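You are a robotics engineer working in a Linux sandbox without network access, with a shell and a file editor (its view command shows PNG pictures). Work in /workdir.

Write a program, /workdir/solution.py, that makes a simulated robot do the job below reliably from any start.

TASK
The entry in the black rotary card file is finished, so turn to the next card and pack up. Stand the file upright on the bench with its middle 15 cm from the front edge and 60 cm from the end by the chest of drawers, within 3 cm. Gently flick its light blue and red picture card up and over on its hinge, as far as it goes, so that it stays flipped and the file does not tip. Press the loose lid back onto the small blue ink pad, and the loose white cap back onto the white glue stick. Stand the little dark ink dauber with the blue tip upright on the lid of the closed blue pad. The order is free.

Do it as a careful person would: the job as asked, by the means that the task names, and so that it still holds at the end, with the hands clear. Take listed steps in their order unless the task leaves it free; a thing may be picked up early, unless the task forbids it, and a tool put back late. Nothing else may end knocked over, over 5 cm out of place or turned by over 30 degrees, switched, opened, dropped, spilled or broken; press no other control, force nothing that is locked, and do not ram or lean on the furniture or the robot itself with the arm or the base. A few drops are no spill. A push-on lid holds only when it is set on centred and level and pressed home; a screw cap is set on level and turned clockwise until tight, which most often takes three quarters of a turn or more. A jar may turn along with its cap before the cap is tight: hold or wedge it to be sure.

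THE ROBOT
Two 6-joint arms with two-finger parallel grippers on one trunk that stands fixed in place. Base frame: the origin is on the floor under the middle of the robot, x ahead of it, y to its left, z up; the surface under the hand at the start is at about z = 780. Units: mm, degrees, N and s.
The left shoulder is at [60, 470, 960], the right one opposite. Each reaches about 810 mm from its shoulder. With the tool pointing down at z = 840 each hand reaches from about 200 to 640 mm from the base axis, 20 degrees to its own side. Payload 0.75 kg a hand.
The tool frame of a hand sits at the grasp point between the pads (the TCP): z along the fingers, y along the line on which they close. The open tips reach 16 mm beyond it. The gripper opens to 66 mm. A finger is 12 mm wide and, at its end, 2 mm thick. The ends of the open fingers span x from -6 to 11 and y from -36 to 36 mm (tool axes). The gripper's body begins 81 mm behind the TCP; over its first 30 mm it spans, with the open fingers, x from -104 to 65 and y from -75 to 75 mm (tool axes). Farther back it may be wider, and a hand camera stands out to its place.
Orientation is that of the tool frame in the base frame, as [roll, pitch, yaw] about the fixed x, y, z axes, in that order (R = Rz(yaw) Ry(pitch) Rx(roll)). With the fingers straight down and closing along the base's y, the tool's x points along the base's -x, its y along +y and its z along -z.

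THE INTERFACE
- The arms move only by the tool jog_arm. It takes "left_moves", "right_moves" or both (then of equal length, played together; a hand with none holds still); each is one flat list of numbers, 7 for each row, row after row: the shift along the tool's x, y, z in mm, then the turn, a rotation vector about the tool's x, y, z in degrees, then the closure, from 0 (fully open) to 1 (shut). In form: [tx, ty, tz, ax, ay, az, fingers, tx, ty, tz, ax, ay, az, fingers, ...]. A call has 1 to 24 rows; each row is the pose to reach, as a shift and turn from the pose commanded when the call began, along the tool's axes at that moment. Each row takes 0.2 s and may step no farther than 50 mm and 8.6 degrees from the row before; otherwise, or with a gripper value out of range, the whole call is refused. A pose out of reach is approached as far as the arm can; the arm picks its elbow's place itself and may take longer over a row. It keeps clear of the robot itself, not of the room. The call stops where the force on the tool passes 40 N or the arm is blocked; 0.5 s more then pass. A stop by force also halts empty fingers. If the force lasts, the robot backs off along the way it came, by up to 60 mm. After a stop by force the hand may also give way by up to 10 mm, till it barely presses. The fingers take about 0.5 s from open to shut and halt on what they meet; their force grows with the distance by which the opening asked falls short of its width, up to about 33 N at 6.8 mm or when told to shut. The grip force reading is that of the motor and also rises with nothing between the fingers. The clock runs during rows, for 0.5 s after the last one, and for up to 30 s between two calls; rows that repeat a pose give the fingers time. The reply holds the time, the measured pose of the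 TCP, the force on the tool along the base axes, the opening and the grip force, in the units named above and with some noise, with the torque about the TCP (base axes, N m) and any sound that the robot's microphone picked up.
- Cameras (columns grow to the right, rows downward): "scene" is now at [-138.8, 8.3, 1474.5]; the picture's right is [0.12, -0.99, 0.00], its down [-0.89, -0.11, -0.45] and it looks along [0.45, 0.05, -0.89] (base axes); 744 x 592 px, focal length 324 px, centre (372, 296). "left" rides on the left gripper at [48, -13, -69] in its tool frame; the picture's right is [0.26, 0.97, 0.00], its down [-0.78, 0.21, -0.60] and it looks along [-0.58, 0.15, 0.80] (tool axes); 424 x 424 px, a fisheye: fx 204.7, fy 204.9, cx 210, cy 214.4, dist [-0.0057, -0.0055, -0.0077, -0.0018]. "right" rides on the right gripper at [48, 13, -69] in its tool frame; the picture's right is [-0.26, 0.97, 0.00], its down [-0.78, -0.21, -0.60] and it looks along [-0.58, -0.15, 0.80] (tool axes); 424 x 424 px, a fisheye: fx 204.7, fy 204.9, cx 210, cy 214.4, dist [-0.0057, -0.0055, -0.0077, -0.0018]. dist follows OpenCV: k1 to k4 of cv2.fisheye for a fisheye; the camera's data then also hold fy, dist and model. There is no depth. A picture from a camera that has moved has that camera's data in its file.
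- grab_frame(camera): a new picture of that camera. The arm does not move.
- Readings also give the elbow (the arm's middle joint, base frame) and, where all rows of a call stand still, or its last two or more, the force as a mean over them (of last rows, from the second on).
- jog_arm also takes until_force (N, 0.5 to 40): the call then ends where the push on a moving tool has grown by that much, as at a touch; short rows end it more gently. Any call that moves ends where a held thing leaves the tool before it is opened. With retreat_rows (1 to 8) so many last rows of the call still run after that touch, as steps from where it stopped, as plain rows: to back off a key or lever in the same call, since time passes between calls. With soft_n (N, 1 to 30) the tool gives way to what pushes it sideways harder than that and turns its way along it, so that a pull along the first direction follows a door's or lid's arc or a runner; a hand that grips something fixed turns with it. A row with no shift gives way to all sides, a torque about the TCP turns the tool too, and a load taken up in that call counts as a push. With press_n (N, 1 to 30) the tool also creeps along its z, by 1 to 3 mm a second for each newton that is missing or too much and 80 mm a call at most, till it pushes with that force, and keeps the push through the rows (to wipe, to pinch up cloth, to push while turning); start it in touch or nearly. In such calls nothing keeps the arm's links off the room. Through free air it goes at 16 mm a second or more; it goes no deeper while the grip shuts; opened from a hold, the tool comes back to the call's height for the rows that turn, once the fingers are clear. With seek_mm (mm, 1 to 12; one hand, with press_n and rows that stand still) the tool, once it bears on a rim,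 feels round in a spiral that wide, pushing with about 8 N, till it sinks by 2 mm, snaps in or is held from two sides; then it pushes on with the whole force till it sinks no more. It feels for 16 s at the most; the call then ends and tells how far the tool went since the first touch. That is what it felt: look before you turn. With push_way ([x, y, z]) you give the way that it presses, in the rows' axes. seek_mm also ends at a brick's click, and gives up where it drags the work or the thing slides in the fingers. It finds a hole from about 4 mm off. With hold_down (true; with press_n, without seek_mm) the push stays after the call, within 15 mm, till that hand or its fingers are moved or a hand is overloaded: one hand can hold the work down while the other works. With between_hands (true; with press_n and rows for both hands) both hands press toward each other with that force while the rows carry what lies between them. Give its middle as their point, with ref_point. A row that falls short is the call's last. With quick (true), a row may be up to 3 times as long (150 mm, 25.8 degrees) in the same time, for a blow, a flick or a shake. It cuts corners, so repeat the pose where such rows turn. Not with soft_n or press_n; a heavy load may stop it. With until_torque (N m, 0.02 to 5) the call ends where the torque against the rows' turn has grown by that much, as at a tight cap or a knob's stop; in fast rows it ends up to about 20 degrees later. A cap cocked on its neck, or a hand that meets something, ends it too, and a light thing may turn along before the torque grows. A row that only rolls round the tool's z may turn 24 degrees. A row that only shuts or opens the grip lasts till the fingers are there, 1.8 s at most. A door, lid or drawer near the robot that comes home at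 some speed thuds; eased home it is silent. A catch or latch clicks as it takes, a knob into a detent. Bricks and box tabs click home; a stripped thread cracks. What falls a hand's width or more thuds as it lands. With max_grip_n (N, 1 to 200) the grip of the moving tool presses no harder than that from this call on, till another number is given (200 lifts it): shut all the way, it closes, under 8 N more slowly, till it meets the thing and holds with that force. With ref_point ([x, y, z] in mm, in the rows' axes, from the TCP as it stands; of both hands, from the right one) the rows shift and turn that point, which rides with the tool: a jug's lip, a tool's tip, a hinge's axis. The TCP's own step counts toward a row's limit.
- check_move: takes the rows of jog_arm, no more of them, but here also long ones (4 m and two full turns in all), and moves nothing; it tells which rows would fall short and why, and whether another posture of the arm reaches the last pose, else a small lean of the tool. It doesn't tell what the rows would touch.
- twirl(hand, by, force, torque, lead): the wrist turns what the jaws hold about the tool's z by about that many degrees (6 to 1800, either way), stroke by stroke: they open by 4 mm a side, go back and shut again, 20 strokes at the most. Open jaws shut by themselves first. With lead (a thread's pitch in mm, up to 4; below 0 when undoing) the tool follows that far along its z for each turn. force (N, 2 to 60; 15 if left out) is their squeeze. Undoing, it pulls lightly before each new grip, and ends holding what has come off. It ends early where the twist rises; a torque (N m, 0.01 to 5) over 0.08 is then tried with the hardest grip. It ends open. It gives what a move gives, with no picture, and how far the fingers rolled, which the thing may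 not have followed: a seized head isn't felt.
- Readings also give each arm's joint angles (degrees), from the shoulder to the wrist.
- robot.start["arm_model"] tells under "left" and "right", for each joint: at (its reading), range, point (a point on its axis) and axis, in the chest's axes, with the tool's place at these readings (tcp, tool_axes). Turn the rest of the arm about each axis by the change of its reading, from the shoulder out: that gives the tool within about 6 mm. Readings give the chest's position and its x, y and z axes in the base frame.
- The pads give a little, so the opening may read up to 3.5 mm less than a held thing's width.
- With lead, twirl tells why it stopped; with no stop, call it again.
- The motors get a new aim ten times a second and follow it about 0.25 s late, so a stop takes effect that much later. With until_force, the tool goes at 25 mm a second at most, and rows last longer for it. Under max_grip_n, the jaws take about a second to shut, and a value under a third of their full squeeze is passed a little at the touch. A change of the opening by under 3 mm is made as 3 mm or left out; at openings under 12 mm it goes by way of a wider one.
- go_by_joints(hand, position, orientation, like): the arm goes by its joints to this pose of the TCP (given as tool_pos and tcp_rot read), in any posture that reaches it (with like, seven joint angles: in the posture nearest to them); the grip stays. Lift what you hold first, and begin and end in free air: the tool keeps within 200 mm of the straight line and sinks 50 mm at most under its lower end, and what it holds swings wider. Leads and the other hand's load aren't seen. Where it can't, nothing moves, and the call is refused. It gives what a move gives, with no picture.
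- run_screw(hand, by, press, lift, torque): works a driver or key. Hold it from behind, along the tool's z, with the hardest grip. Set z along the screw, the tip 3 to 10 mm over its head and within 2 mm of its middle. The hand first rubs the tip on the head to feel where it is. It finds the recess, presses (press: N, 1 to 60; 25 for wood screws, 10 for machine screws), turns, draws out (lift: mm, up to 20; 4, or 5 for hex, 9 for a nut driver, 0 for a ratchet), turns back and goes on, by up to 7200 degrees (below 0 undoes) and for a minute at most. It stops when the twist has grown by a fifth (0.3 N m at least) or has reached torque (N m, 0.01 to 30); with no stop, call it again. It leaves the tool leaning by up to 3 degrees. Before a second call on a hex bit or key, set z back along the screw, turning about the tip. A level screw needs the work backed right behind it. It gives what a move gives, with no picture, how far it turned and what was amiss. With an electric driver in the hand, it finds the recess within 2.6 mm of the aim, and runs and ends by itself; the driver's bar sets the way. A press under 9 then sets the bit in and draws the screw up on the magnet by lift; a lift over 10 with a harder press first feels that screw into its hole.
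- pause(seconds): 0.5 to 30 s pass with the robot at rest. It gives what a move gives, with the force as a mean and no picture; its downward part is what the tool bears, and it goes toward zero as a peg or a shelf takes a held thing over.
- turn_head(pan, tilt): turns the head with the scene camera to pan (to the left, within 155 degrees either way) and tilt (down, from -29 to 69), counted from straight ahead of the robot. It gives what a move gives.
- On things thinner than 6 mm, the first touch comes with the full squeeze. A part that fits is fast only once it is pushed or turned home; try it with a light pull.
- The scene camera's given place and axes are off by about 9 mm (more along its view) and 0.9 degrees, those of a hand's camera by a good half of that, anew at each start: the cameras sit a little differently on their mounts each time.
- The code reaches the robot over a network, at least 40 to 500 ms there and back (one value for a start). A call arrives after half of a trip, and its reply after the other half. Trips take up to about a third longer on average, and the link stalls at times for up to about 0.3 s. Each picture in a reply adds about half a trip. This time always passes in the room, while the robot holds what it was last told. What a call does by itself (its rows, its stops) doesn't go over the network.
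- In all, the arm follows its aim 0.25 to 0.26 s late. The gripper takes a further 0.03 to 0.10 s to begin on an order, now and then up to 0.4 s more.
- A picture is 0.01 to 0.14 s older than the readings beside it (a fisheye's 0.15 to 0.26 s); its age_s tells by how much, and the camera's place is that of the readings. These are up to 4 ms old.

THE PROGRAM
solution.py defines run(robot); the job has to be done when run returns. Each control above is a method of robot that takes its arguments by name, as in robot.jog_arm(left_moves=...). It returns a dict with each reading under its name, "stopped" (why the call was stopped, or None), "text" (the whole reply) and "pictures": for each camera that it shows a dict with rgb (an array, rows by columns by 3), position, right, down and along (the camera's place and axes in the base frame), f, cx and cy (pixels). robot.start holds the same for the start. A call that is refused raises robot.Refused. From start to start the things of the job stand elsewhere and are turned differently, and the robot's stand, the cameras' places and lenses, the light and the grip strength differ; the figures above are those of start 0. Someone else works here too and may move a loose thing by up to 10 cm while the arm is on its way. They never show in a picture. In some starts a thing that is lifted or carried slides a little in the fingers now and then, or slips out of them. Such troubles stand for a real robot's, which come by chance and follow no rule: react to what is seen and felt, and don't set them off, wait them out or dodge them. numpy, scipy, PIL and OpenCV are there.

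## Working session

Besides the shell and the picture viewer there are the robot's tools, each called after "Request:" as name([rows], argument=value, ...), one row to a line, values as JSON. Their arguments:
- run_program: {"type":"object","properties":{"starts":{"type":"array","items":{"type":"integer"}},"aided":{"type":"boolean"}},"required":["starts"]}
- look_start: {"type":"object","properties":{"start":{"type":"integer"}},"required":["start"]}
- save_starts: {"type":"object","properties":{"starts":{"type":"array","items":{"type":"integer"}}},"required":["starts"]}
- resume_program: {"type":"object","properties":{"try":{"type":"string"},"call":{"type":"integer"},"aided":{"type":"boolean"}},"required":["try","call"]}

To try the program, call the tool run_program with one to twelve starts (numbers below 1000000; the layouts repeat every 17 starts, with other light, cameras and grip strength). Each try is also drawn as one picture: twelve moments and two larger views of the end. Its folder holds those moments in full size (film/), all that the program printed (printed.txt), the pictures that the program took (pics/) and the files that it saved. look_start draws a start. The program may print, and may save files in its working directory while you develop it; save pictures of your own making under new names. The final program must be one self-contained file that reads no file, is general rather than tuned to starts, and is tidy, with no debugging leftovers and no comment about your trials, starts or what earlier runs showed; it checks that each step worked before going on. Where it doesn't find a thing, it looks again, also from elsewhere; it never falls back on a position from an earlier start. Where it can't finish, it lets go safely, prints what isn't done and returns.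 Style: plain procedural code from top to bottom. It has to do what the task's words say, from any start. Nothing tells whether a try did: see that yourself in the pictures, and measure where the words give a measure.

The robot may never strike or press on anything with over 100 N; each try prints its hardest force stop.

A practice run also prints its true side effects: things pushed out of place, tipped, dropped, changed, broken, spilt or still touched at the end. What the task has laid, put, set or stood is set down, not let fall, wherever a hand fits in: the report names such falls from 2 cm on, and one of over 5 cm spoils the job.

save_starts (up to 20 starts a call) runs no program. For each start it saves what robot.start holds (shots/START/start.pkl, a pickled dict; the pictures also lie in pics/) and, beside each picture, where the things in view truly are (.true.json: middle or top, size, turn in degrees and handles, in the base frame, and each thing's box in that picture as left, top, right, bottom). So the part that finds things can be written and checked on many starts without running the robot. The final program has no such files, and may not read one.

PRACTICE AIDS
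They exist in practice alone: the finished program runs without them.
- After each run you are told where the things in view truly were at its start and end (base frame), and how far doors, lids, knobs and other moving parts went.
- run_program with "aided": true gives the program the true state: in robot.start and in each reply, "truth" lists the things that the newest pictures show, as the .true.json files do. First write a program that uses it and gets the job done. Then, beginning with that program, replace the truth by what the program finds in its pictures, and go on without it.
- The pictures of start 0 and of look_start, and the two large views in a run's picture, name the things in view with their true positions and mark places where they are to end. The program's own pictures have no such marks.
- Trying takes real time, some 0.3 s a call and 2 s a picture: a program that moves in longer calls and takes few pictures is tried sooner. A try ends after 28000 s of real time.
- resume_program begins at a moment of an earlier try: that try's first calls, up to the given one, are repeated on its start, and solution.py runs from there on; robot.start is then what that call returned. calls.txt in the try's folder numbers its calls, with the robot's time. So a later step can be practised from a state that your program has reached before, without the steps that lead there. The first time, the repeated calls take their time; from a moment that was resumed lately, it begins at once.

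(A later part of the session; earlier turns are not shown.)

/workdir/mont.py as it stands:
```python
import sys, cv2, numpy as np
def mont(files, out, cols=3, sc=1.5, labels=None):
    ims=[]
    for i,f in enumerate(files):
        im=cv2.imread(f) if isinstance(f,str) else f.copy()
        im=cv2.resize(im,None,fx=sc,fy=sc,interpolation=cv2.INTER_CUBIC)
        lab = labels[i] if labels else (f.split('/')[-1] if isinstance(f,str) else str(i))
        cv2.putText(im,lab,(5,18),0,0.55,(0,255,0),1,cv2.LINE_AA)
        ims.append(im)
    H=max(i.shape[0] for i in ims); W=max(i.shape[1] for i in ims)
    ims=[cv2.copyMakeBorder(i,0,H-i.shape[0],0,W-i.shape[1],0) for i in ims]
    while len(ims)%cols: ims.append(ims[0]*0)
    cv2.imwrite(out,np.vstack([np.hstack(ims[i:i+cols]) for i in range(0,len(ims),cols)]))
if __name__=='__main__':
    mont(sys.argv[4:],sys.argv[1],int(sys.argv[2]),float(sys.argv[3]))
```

Request:
run_program(starts=[10], aided=true)

```text
start 10: the program ran to its end; ended at 71 s after 87 calls; force stops 0; side effects: none; picture: runs/003_start10/film.png
truly, at the start (base frame, mm): rotary card file middle [473.0, 23.0, 817.0], turned -30.0 degrees; bench front strip top [360.0, 280.0, 780.0], turned -90.0 degrees; front art card middle [464.0, 8.0, 846.0], turned to 0.0 degrees (shut 0.0, open -138.0); blue ink pad middle [531.0, 189.0, 786.0], turned 23.0 degrees; glue stick middle [512.0, -350.0, 833.0], turned 177.0 degrees; blue ink dauber middle [364.0, 293.0, 793.0], turned 79.0 degrees; blue ink pad lid middle [400.0, 220.0, 785.0], turned -90.0 degrees; back art card middle [491.0, 55.0, 851.0], turned to -0.0 degrees (shut 0.0, open 138.0); glue stick cap middle [380.0, -170.0, 797.0], turned -90.0 degrees; card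 file knob middle [479.0, 33.0, 824.0], turned to -0.0 degrees (shut 0.0, open 360.0); wet wipes pack middle [667.0, -162.0, 788.0], turned -84.0 degrees; bottom tape strip middle [688.0, 263.0, 783.0], turned -90.0 degrees
truly, at the end (base frame, mm): rotary card file middle [483.0, 17.0, 817.0], turned -26.0 degrees; bench front strip top [360.0, 280.0, 780.0], turned -90.0 degrees; front art card middle [476.0, 1.0, 846.0], turned to 0.0 degrees (shut 0.0, open -138.0); blue ink pad middle [531.0, 189.0, 786.0], turned 23.0 degrees; glue stick middle [512.0, -350.0, 833.0], turned 177.0 degrees; blue ink dauber middle [364.0, 293.0, 793.0], turned 79.0 degrees; blue ink pad lid middle [400.0, 220.0, 785.0], turned -90.0 degrees; black marker middle [553.0, 552.0, 788.0], turned -137.0 degrees; back art card middle [499.0, 49.0, 851.0], turned to -0.0 degrees (shut 0.0, open 138.0); round paintbrush middle [682.0, 342.0, 787.0], turned 75.0 degrees; bottom tape strip middle [688.0, 263.0, 783.0], turned -90.0 degrees; card file knob middle [488.0, 27.0, 824.0], turned to 0.4 degrees (shut 0.0, open 360.0); paint palette middle [675.0, 496.0, 788.0], turned -89.0 degrees; ochre paint tube cap middle [613.0, 610.0, 799.0], turned 118.0 degrees; white paper scrap middle [604.0, 654.0, 780.0], its own corners [[570.0, 658.0, 780.0], [578.0, 594.0, 780.0], [634.0, 670.0, 780.0], [633.0, 697.0, 780.0]], 100% lying open; centre tape strip middle [776.0, 262.0, 782.0], turned -90.0 degrees
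truly, parts that move: front art card turns from 0 (shut) to -138 (open) degrees: 0 at the start, 0 to 0 on the way, 0 at the end; back art card turns from 0 (shut) to 138 (open) degrees: -0 at the start, -0 to -0 on the way, -0 at the end; card file knob turns from 0 (shut) to 360 (open) degrees: -0 at the start, -0 to 0.4 on the way, 0.4 at the end; water mister pump slides from 0 (shut) to 6 (open) mm: -0 at the start, -0 to -0 on the way, -0 at the end
 to [400. 330. 902.] err [-1.1 -2.8 -1.6] [-0.5  0.4 -0.2] None 1.3 59.2 F [-0.7, 0.3, -2.6] q [22.6, 9.2, 0.0, 110.1, 0.6, 61.0, -8.0] w 66.0 0.0 []
73 left to [400. 330. 904.] err [-2.  -1.7 -3.6] [-0.3  0.7 -0.2] None 1.3 59.9 F [-2.4, -0.1, -4.8] q [22.5, 9.2, 0.0, 110.0, 0.6, 61.4, -8.0] w 66.0 0.0 []
74 left to [400. 330. 906.] err [-3.2 -1.5 -5.4] [-0.2  1.  -0.2] None 1.3 60.7 F [-5.2, 1.0, -6.5] q [22.5, 9.2, 0.0, 110.0, 0.6, 61.7, -8.0] w 66.0 0.0 []
75 left to [400. 330. 908.] err [-3.9 -1.1 -6.9] [-0.1  1.2 -0.2] None 1.9 61.5 F [-3.9, 0.3, -8.2] q [22.5, 9.2, 0.0, 110.0, 0.6, 62.0, -8.0] w 66.0 0.0 []
76 left to [400. 330. 910.] err [-3.7 -0.7 -8.1] [-0.   1.4 -0.2] None 1.2 62.2 F [-2.2, -0.5, -9.2] q [22.4, 9.1, 0.0, 109.8, 0.6, 62.4, -8.1] w 66.0 0.1 []
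77 left to [400. 330. 908.] err [-3.6 -0.7 -5.9] [-0.   1.4 -0.2] None 1.2 63.0 F [-2.0, 0.8, -5.8] q [22.4, 9.1, 0.0, 109.7, 0.6, 62.4, -8.1] w 66.0 0.1 []
78 left to [400. 330. 906.] err [-2.7 -0.8 -3.7] [-0.2  1.1 -0.1] None 1.2 63.8 F [-0.2, -0.4, -1.3] q [22.4, 9.1, 0.0, 109.7, 0.6, 62.2, -8.1] w 66.0 0.1 []
79 left to [400. 330. 904.] err [-1.4 -1.6 -1.5] [-0.3  0.7 -0.2] None 0.9 64.5 F [2.9, -1.2, 0.1] q [22.4, 9.1, 0.0, 109.7, 0.6, 61.8, -8.1] w 66.0 0.0 []
80 left to [400. 330. 902.] err [-0.4 -1.8  0.4] [-0.4  0.5 -0.1] None 1.3 65.3 F [2.0, -1.4, 1.8] q [22.4, 9.1, 0.0, 109.7, 0.6, 61.5, -8.1] w 66.0 0.0 []
81 left to [400. 330. 900.] err [ 0.6 -2.1  2.4] [-0.5  0.2 -0.2] None 0.9 66.1 F [4.6, -3.6, 3.8] q [22.3, 9.1, 0.0, 109.7, 0.6, 61.1, -8.2] w 66.0 0.1 []
82 left to [400. 330. 898.] err [ 0.5 -2.   3.2] [-0.5  0.1 -0.1] None 1.7 66.8 F [4.6, -2.3, 4.8] q [22.3, 9.1, 0.0, 110.0, 0.6, 60.8, -8.2] w 66.0 0.1 []
83 left to [400. 330. 896.] err [ 1.7 -2.4  4.8] [-0.7 -0.3 -0.1] None 1.0 67.6 F [3.2, -1.5, 6.1] q [22.3, 9.1, 0.0, 110.0, 0.6, 60.4, -8.2] w 66.0 0.1 []
84 left to [400. 330. 894.] err [ 2.2 -2.7  5.8] [-0.8 -0.4 -0.1] None 1.3 68.4 F [1.5, 0.2, 5.5] q [22.3, 9.2, 0.0, 110.1, 0.6, 60.1, -8.2] w 66.0 0.1 []
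85 left to [400. 330. 896.] err [ 2.  -2.6  3.7] [-0.7 -0.3 -0.1] None 1.3 69.1 F [2.8, -1.0, 4.3] q [22.3, 9.2, 0.0, 110.1, 0.6, 60.1, -8.2] w 66.0 0.1 []
86 left to [400. 330. 898.] err [ 1.3 -2.1  1.6] [-0.7 -0.2 -0.1] None 1.3 69.9 F [1.6, -1.8, 0.3] q [22.3, 9.2, 0.0, 110.1, 0.6, 60.3, -8.2] w 66.0 0.1 []
87 left to [400. 330. 900.] err [ 0.1 -1.7 -0.4] [-0.5  0.2 -0.1] None 1.3 70.7 F [-1.0, -0.6, -2.4] q [22.3, 9.2, 0.0, 110.1, 0.6, 60.7, -8.2] w 66.0 0.1 []
```

```bash
cd /workdir; cat runs/003_start10/printed.txt | cut -c1-190 | head -52; P=runs/003_start10/pics; ls $P/*.png | tr '\n' ' '; python3 mont.py v/a.png 3 1.5 $(ls $P/*_left.png | sed -n 2,7p);  python3 mont.py v/b.png 3 1.5 $(ls $P/*_left.png | sed -n 8,13p)
```

```text
1 right to [ 300. -450. 1080.] err [ 4.1  3.8 -3.7] [0.7 0.4 0.2] None 3.0 2.4 F [13.1, 1.5, 6.4] q [5.0, -21.2, 0.0, 108.3, 0.8, 93.3, 4.8] w 66.0 0.0 []
2 left to [ 300.  450. 1080.] err [ 1.1 -1.1 -0.3] [-0.4  0.5  0. ] None 3.1 5.0 F [11.8, -2.2, 6.5] q [4.6, -21.7, 0.0, 108.1, 0.5, 94.0, 4.5] w 66.0 0.0 []
{'name': 'card file knob', 'centre': [479.0, 33.0, 824.0], 'handles': [[523.0, 6.0, 840.0]], 'moves': 'turns', 'axis': [0.87, -0.49, 0.0], 'pivot': [478.0, 32.0, 840.0], 'now': -0.0, 'shut_o
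-30.0
5 left to [426.  62. 960.] err [-3.4  4.8  0.7] [0.  0.4 0.5] None 4.7 9.4 F [-10.1, 12.9, -1.2] q [51.2, 23.1, 0.0, 80.4, -10.8, 53.9, 26.4] w 66.0 0.1 []
7 left to [426.  62. 910.] err [-0.4  0.2  8.4] [-0.7 -0.2  0.6] None 1.7 10.4 F [1.9, -1.1, 5.4] q [52.1, 24.1, 0.0, 89.3, -17.3, 39.2, 33.5] w 66.0 0.1 []
9 left to [391.4  82.  880. ] err [  2.    0.7 -11. ] [1.  0.7 0.9] None 1.3 11.6 F [7.4, -12.1, -7.1] q [56.6, 21.5, 0.0, 111.5, -71.0, 20.2, 90.2] w 66.0 0.0 []
11 left to [395.7  79.5 845. ] err [ 2.3 -2.9  6.3] [-1.  -0.   0.7] None 1.5 12.7 F [2.9, -1.7, 4.5] q [57.1, 25.2, 0.0, 114.3, -107.2, 21.5, 127.4] w 66.0 0.0 []
13 left to [420.1 111.6 845. ] err [ 0.  -2.6 -6.1] [0.4 0.4 0.2] None 1.6 13.7 F [6.6, -9.2, -6.3] q [51.3, 25.3, 0.0, 117.0, -119.9, 18.8, 135.5] w 66.0 0.1 []
15 left to [380.1  42.4 845. ] err [-0.3  4.1  0.4] [-0.2 -0.  -0.1] None 1.3 15.0 F [-5.3, 11.8, 4.7] q [61.6, 28.0, 0.0, 110.1, -98.3, 23.8, 120.6] w 66.0 0.0 []
17 left to [401.   18.7 845. ] err [-3.2  1.3  2.7] [ 0.1 -0.3 -0.1] None 1.0 15.8 F [-7.9, 10.8, 4.7] q [61.2, 31.9, 0.0, 101.8, -88.7, 23.5, 109.6] w 66.0 0.2 []
19 left to [401.   18.7 940. ] err [ -2.1   1.4 -17.5] [ 1.8  0.5 -0.3] None 2.0 17.1 F [-1.3, 0.7, -7.8] q [57.9, 28.3, 0.0, 80.8, -19.1, 47.1, 37.4] w 66.0 0.0 []
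21 left to [518.  101.3 940. ] err [-1.2 -0.4  3. ] [-0.2 -0.1  0.6] None 5.2 20.2 F [-23.5, 12.0, -4.2] q [29.1, 55.4, 0.0, 28.0, 30.2, 95.7, -87.0] w 66.0 0.1 []
23 left to [518.  101.3 870. ] err [-0.2 -2.9  6.4] [ 0.2 -0.5 -0.1] None 1.7 21.2 F [3.9, -2.4, 4.4] q [26.6, 57.7, 0.0, 39.8, 39.6, 86.2, -97.8] w 66.0 0.1 []
25 left to [515.5  97.  840. ] err [ 0.1 -1.7  5.5] [-0.2 -0.5 -0.1] None 1.3 22.1 F [5.2, -3.3, 4.2] q [25.6, 60.6, 0.0, 42.6, 45.1, 83.4, -102.9] w 66.0 0.1 []
27 left to [518.  101.3 940. ] err [0.6 0.6 0.5] [-0.   0.3  0.2] None 1.8 23.6 F [-22.4, 12.0, -3.2] q [28.9, 57.4, 0.0, 24.7, 30.5, 97.5, -86.7] w 66.0 0.0 []
28 left to [400. 330. 900.] err [-1.3 -3.2 -6.8] [-0.4  1.1 -0.2] None 4.0 26.5 F [13.3, -6.8, -0.8] q [22.5, 10.3, 0.0, 110.1, 0.9, 60.6, -8.2] w 66.0 0.0 []
30 left to [400. 330. 900.] err [-1.6 -2.  -7. ] [-0.1  1.1 -0.3] None 1.8 28.0 F [12.8, -5.1, -1.7] q [22.5, 10.2, 0.0, 110.3, 0.5, 60.5, -8.1] w 45.9 0.1 []
32 left to [400. 330. 900.] err [-1.5 -2.1 -7.2] [-0.2  0.9 -0.1] None 1.5 29.2 F [11.8, -5.5, -3.5] q [22.5, 10.1, 0.0, 110.4, 0.6, 60.3, -8.0] w 33.0 0.1 []
34 left to [400. 330. 900.] err [-1.9 -2.2 -7. ] [-0.3  1.1 -0.2] None 1.8 30.7 F [4.8, -3.8, -4.9] q [22.4, 10.1, 0.0, 110.4, 0.8, 60.4, -8.3] w 16.0 0.1 []
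36 left to [400. 330. 900.] err [-1.7 -1.5 -6.8] [-0.1  1.  -0.2] None 2.2 32.2 F [11.5, -4.7, -2.3] q [22.4, 10.1, 0.0, 110.4, 0.6, 60.4, -8.2] w 0.0 25.1 []
38 left to [400. 330. 900.] err [-1.8 -1.2 -7. ] [-0.1  1.  -0.2] None 1.9 33.8 F [2.5, -0.9, -6.2] q [22.4, 10.0, 0.0, 110.4, 0.6, 60.5, -8.1] w 66.0 0.0 []
40 left to [402. 330. 900.] err [-3.5 -1.5 -5.3] [-0.1  1.1 -0.2] None 1.0 34.6 F [-5.3, 2.4, -6.7] q [22.4, 10.0, 0.0, 110.1, 0.6, 60.8, -8.1] w 66.0 0.0 []
41 left to [404. 330. 900.] err [-2.5 -2.6 -2.7] [-0.3  0.6 -0.2] None 1.1 35.4 F [-9.1, 3.3, -4.3] q [22.4, 10.0, 0.0, 109.6, 0.6, 60.9, -8.1] w 66.0 0.1 []
42 left to [406. 330. 900.] err [-3.4 -2.2 -1.3] [-0.3  0.6 -0.1] None 1.2 36.2 F [-8.9, 3.5, -4.2] q [22.3, 10.0, 0.0, 109.2, 0.6, 61.3, -8.2] w 66.0 0.1 []
43 left to [408. 330. 900.] err [-3.  -1.3  0.4] [-0.4  0.3 -0.1] None 1.2 37.0 F [-11.3, 3.4, -3.3] q [22.0, 10.0, 0.0, 108.9, 0.6, 61.3, -8.4] w 66.0 0.0 []
44 left to [410. 330. 900.] err [-3.2 -0.8  1.5] [-0.5  0.2 -0.2] None 1.2 37.7 F [-12.9, 4.0, -0.9] q [21.8, 10.0, 0.0, 108.6, 0.6, 61.3, -8.7] w 66.0 0.0 []
45 left to [408. 330. 900.] err [-1.  -0.8  1.5] [-0.5  0.2 -0.1] None 1.2 38.5 F [-4.5, 1.3, -0.5] q [21.8, 10.0, 0.0, 108.6, 0.6, 61.3, -8.7] w 66.0 0.0 []
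46 left to [406. 330. 900.] err [ 1.  -0.8  1.5] [-0.5  0.2 -0.1] None 1.1 39.2 F [2.6, -1.1, 0.0] q [21.8, 10.0, 0.0, 108.6, 0.6, 61.3, -8.7] w 66.0 0.0 []
47 left to [404. 330. 900.] err [ 1.3 -0.7  0.3] [-0.4  0.3 -0.1] None 2.0 40.0 F [8.0, -1.8, 1.3] q [21.9, 10.0, 0.0, 108.8, 0.6, 61.3, -8.5] w 66.0 0.0 []
48 left to [402. 330. 900.] err [ 1.   0.  -1.9] [-0.3  0.6 -0.1] None 1.3 40.8 F [11.2, -3.5, 1.6] q [21.9, 10.0, 0.0, 109.3, 0.6, 61.2, -8.5] w 66.0 0.1 []
49 left to [400. 330. 900.] err [ 0.1  0.5 -4.2] [-0.1  1.  -0.1] None 1.3 41.5 F [13.9, -4.6, 0.5] q [22.0, 10.0, 0.0, 109.9, 0.6, 61.0, -8.4] w 66.0 0.1 []
50 left to [398. 330. 900.] err [-0.8 -0.2 -5.9] [-0.1  1.3 -0.1] None 1.2 42.3 F [15.5, -4.3, -2.3] q [22.3, 10.0, 0.0, 110.3, 0.6, 60.9, -8.2] w 66.0 0.1 []
51 left to [396. 330. 900.] err [-0.6  0.1 -4.9] [-0.1  1.2 -0.1] None 1.2 43.1 F [14.2, -5.4, -2.4] q [22.4, 9.5, 0.0, 110.8, 0.6, 60.8, -8.1] w 66.0 0.0 []
52 left to [394. 330. 900.] err [-0.5 -0.4 -5.1] [-0.1  1.2 -0.2] None 1.1 43.8 F [15.3, -5.1, -1.3] q [22.6, 9.3, 0.0, 111.2, 0.6, 60.7, -7.9] w 66.0 0.1 []
53 left to [396. 330. 900.] err [-2.8 -0.3 -5.6] [-0.1  1.2 -0.2] None 1.1 44.6 F [-0.3, 1.0, -4.8] q [22.6, 9.2, 0.0, 111.3, 0.6, 60.6, -7.9] w 66.0 0.0 []
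54 left to [398. 330. 900.] err [-3.6 -0.9 -4.6] [-0.1  1.  -0.2] None 2.0 45.4 F [-6.2, 1.4, -5.6] q [22.6, 9.2, 0.0, 111.1, 0.6, 60.6, -7.9] w 66.0 0.1 []
55 left to [400. 330. 900.] err [-3.1 -1.8 -2.3] [-0.3  0.6 -0.2] None 1.3 46.1 F [-8.2, 2.0, -4.1] q [22.5, 9.2, 0.0, 110.6, 0.6, 60.7, -8.0] w 66.0 0.1 []
56 left to [400. 332. 900.] err [-2.  -1.9 -1.8] [-0.4  0.6 -0.2] None 1.2 46.9 F [1.4, -1.6, -0.6] q [22.2, 9.2, 0.0, 110.5, 0.6, 60.7, -8.3] w 66.0 0.0 []
57 left to [400. 334. 900.] err [-1.5 -2.7 -2. ] [-0.4  0.6 -0.2] None 0.8 47.7 F [4.1, -2.2, -0.6] q [21.9, 9.2, 0.0, 110.5, 0.6, 60.7, -8.6] w 66.0 0.0 []
58 left to [400. 336. 900.] err [-0.6 -2.4 -2.1] [-0.4  0.6 -0.2] None 0.9 48.4 F [7.7, -4.0, 1.9] q [21.6, 9.2, 0.0, 110.5, 0.6, 60.7, -8.9] w 66.0 0.0 []
59 left to [400. 338. 900.] err [-0.6 -2.1 -2.9] [-0.3  0.6 -0.2] None 0.9 49.2 F [9.6, -6.2, 0.9] q [21.3, 9.2, 0.0, 110.7, 0.6, 60.6, -9.2] w 66.0 0.0 []
60 left to [400. 340. 900.] err [ 0.3 -2.1 -2.9] [-0.3  0.6 -0.2] None 0.9 50.0 F [6.5, -4.2, -0.6] q [20.9, 9.2, 0.0, 110.7, 0.6, 60.6, -9.6] w 66.0 0.0 []
61 left to [400. 338. 900.] err [ 0.3  0.2 -2.9] [-0.3  0.6 -0.2] None 1.8 50.7 F [4.3, -0.7, -1.6] q [20.9, 9.2, 0.0, 110.8, 0.6, 60.6, -9.7] w 66.0 0.0 []
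62 left to [400. 336. 900.] err [-0.4  0.2 -2.7] [-0.3  0.6 -0.2] None 1.1 51.5 F [1.5, 0.5, -2.3] q [21.2, 9.2, 0.0, 110.8, 0.6, 60.6, -9.3] w 66.0 0.1 []
63 left to [400. 334. 900.] err [-1.   0.7 -2.9] [-0.3  0.6 -0.1] None 1.2 52.3 F [-4.0, 2.5, -4.3] q [21.5, 9.2, 0.0, 110.7, 0.6, 60.6, -9.0] w 66.0 0.0 []
64 left to [400. 332. 900.] err [-1.5  1.3 -2.6] [-0.4  0.6 -0.1] None 1.1 53.0 F [-3.5, 2.1, -3.9] q [21.7, 9.2, 0.0, 110.7, 0.6, 60.6, -8.8] w 66.0 0.1 []
65 left to [400. 330. 900.] err [-2.1  1.3 -2.2] [-0.4  0.6 -0.1] None 1.1 53.8 F [-6.8, 3.6, -4.7] q [22.0, 9.2, 0.0, 110.7, 0.6, 60.6, -8.4] w 66.0 0.0 []
66 left to [400. 328. 900.] err [-1.8  1.2 -1.4] [-0.4  0.5 -0.1] None 1.1 54.6 F [-8.1, 5.6, -3.8] q [22.3, 9.2, 0.0, 110.5, 0.6, 60.7, -8.2] w 66.0 0.1 []
67 left to [400. 326. 900.] err [-2.3  0.7 -0.9] [-0.5  0.4 -0.1] None 1.3 55.3 F [-7.9, 4.4, -2.6] q [22.7, 9.2, 0.0, 110.3, 0.6, 60.7, -7.8] w 66.0 0.1 []
68 left to [400. 324. 900.] err [-1.7  0.2  0.4] [-0.5  0.2 -0.2] None 1.9 56.1 F [-10.7, 5.6, -2.7] q [23.0, 9.2, 0.0, 110.1, 0.6, 60.7, -7.5] w 66.0 0.1 []
69 left to [400. 326. 900.] err [-1.6 -1.9  0.5] [-0.5  0.2 -0.2] None 0.9 56.9 F [-3.3, 0.8, 0.3] q [23.0, 9.2, 0.0, 110.1, 0.6, 60.8, -7.5] w 66.0 0.0 []
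runs/003_start10/pics/000_left.png runs/003_start10/pics/000_right.png runs/003_start10/pics/000_scene.png runs/003_start10/pics/005_scene.png runs/003_start10/pics/007_left.png runs/003_start10/pics/009_left.png runs/003_start10/pics/012_left.png runs/003_start10/pics/014_left.png runs/003_start10/pics/016_left.png runs/003_start10/pics/018_left.png runs/003_start10/pics/020_left.png runs/003_start10/pics/023_left.png runs/003_start10/pics/025_left.png runs/003_start10/pics/027_left.png runs/003_start10/pics/029_left.png runs/003_start10/pics/033_left.png runs/003_start10/pics/036_left.png runs/003_start10/pics/038_left.png runs/003_start10/pics/040_left.png runs/003_start10/pics/042_left.png runs/003_start10/pics/045_left.png 
```

View /workdir/v/a.png

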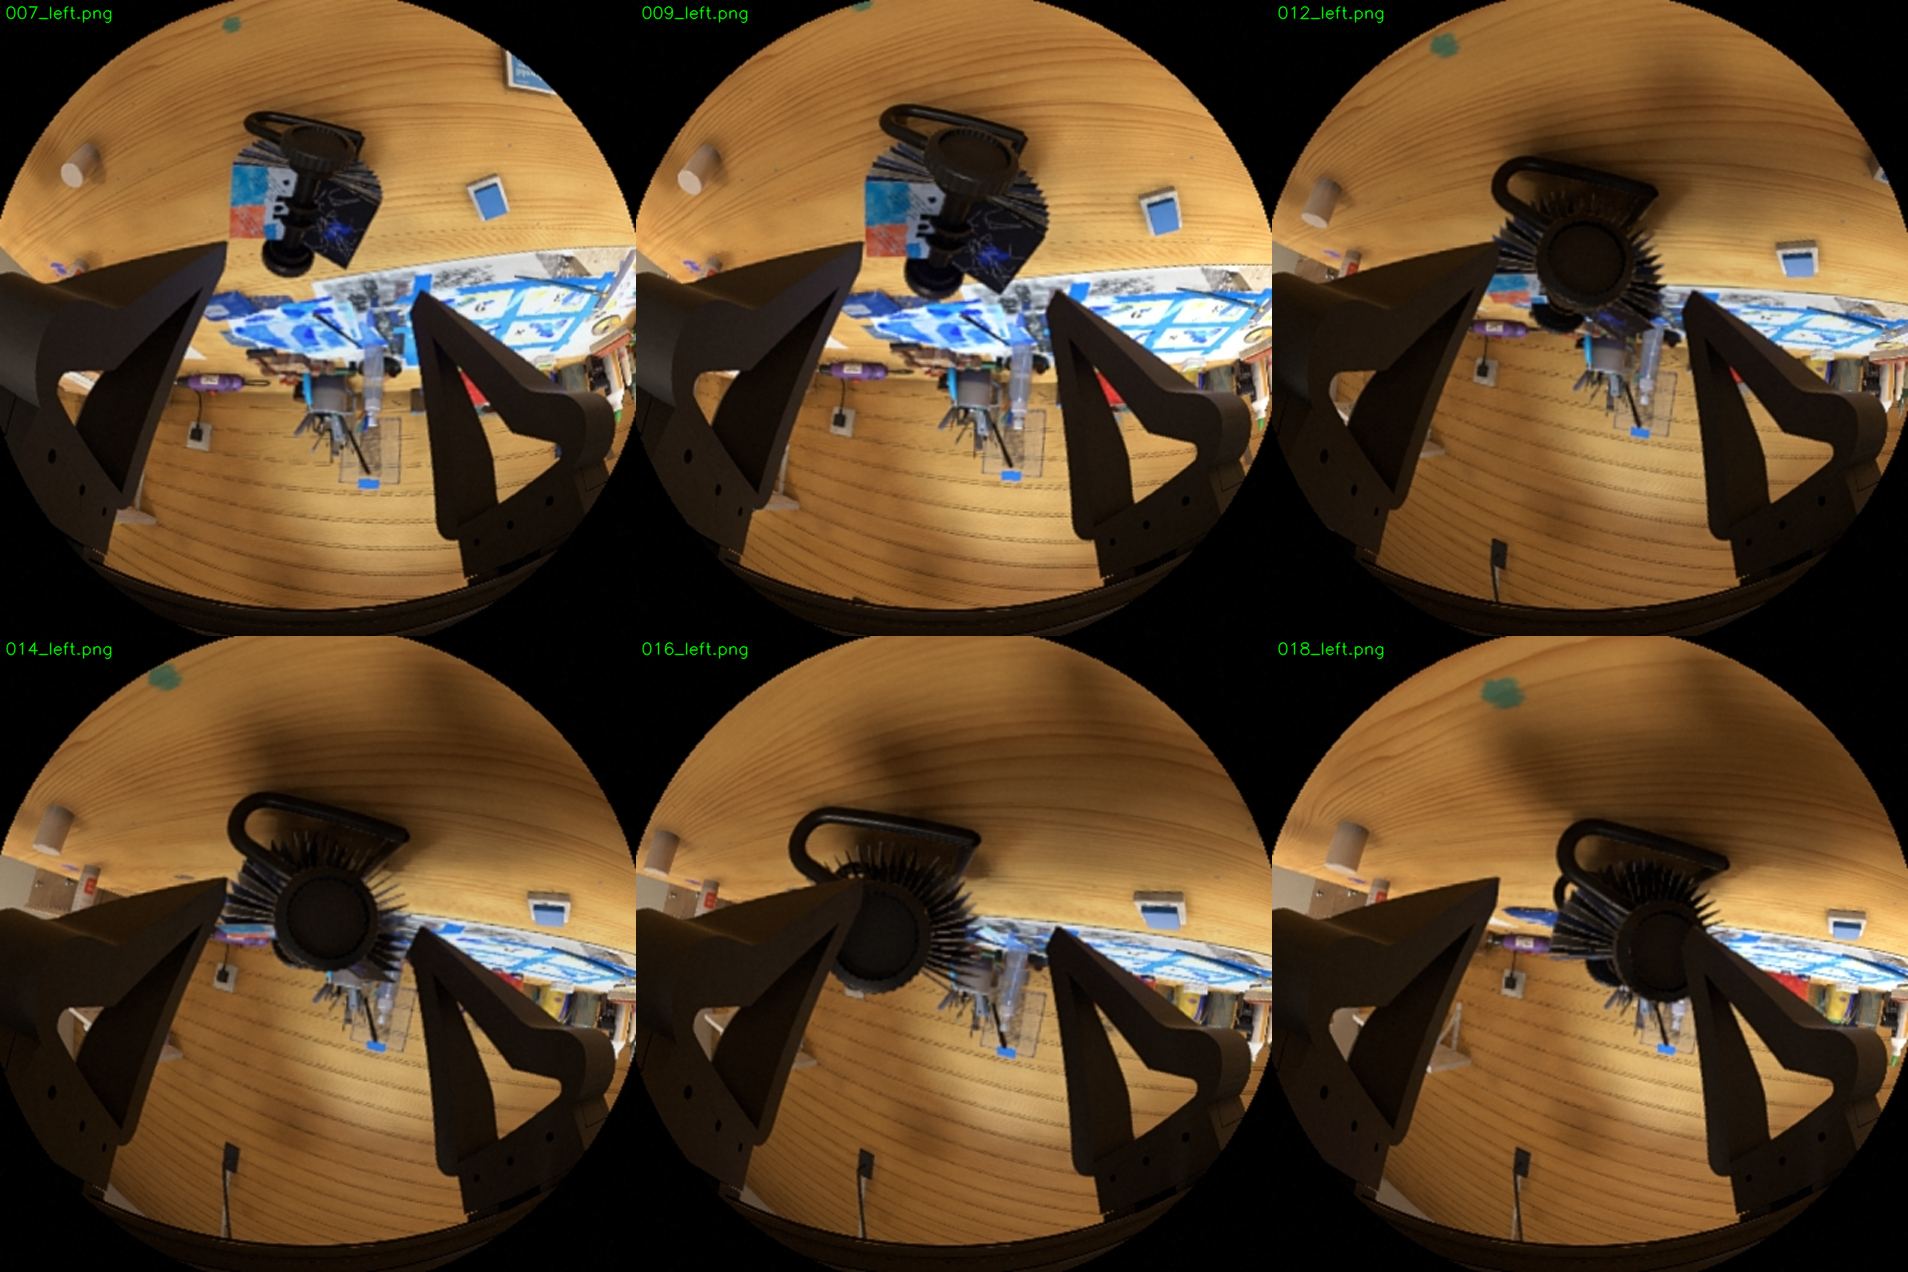

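View /workdir/v/b.png

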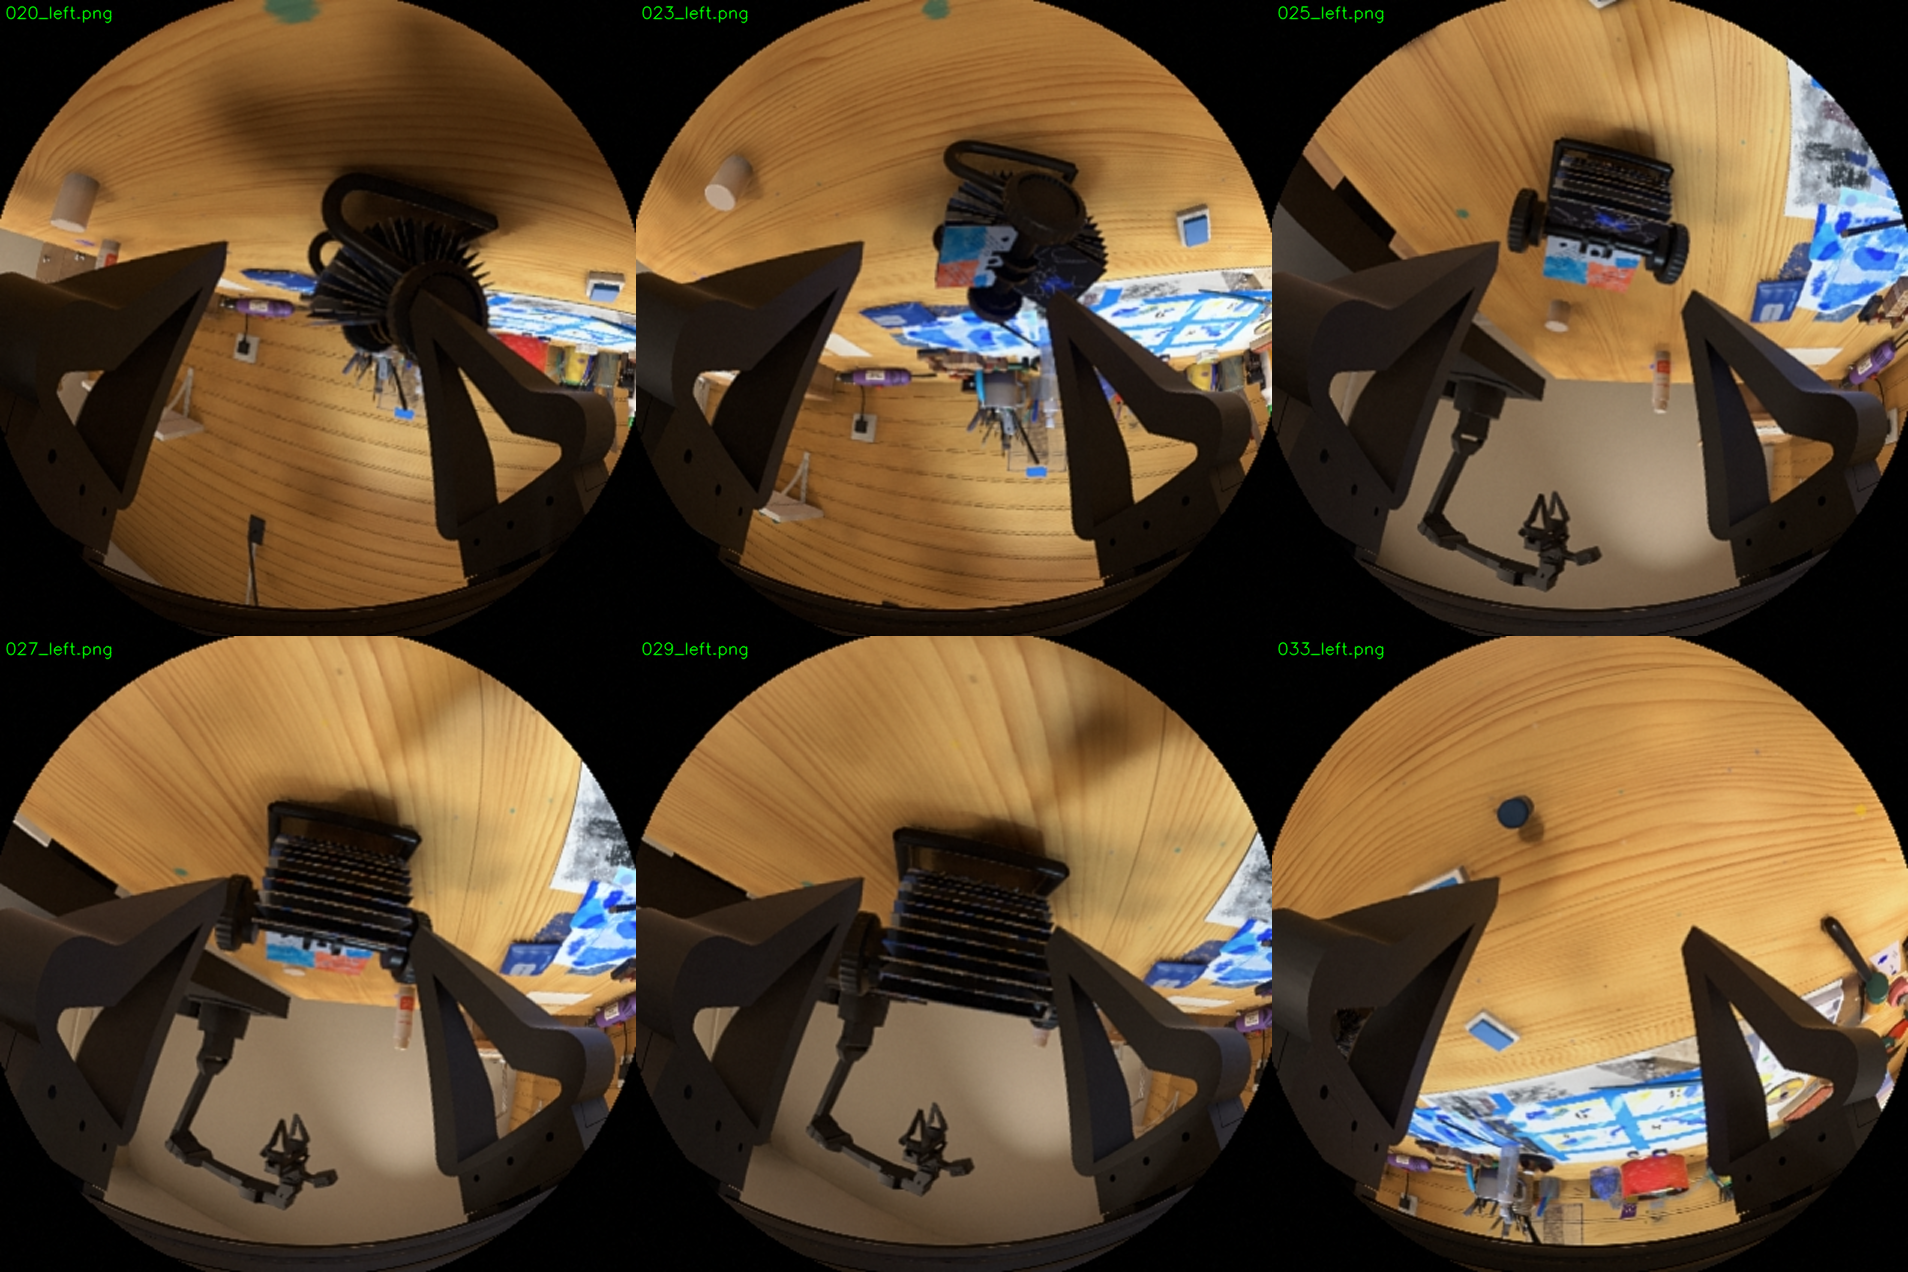

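```bash
cd /workdir; cat > zoom.py <<'EOF'
import cv2, numpy as np
def zoom(f,x0,y0,x1,y1,sc=4,gamma=0.55,rot=True):
    im=cv2.imread(f) if isinstance(f,str) else f
    im=cv2.resize(im[y0:y1,x0:x1],None,fx=sc,fy=sc,interpolation=cv2.INTER_CUBIC)
    im=(255*(im/255.)**gamma).astype(np.uint8)
    return im[::-1,::-1].copy() if rot else im
EOF
python3 -c "
from zoom import *; from mont import mont
P='runs/003_start10/pics/'
mont([zoom(P+'014_left.png',130,90,300,250,5),zoom(P+'018_left.png',170,110,340,270,5),zoom(P+'020_left.png',185,100,355,260,5),zoom(P+'009_left.png',130,50,300,210,5)],'v/a.png',2,1)
P='runs/002_start0/pics/'
mont([zoom(P+'017_right.png',120,70,330,280,4.3),zoom(P+'019_right.png',130,70,340,280,4.3),zoom(P+'012_right.png',90,30,350,240,3.6),zoom(P+'007_right.png',150,40,330,200,5)],'v/b.png',2,1)
"
```

```text
(no output)
```

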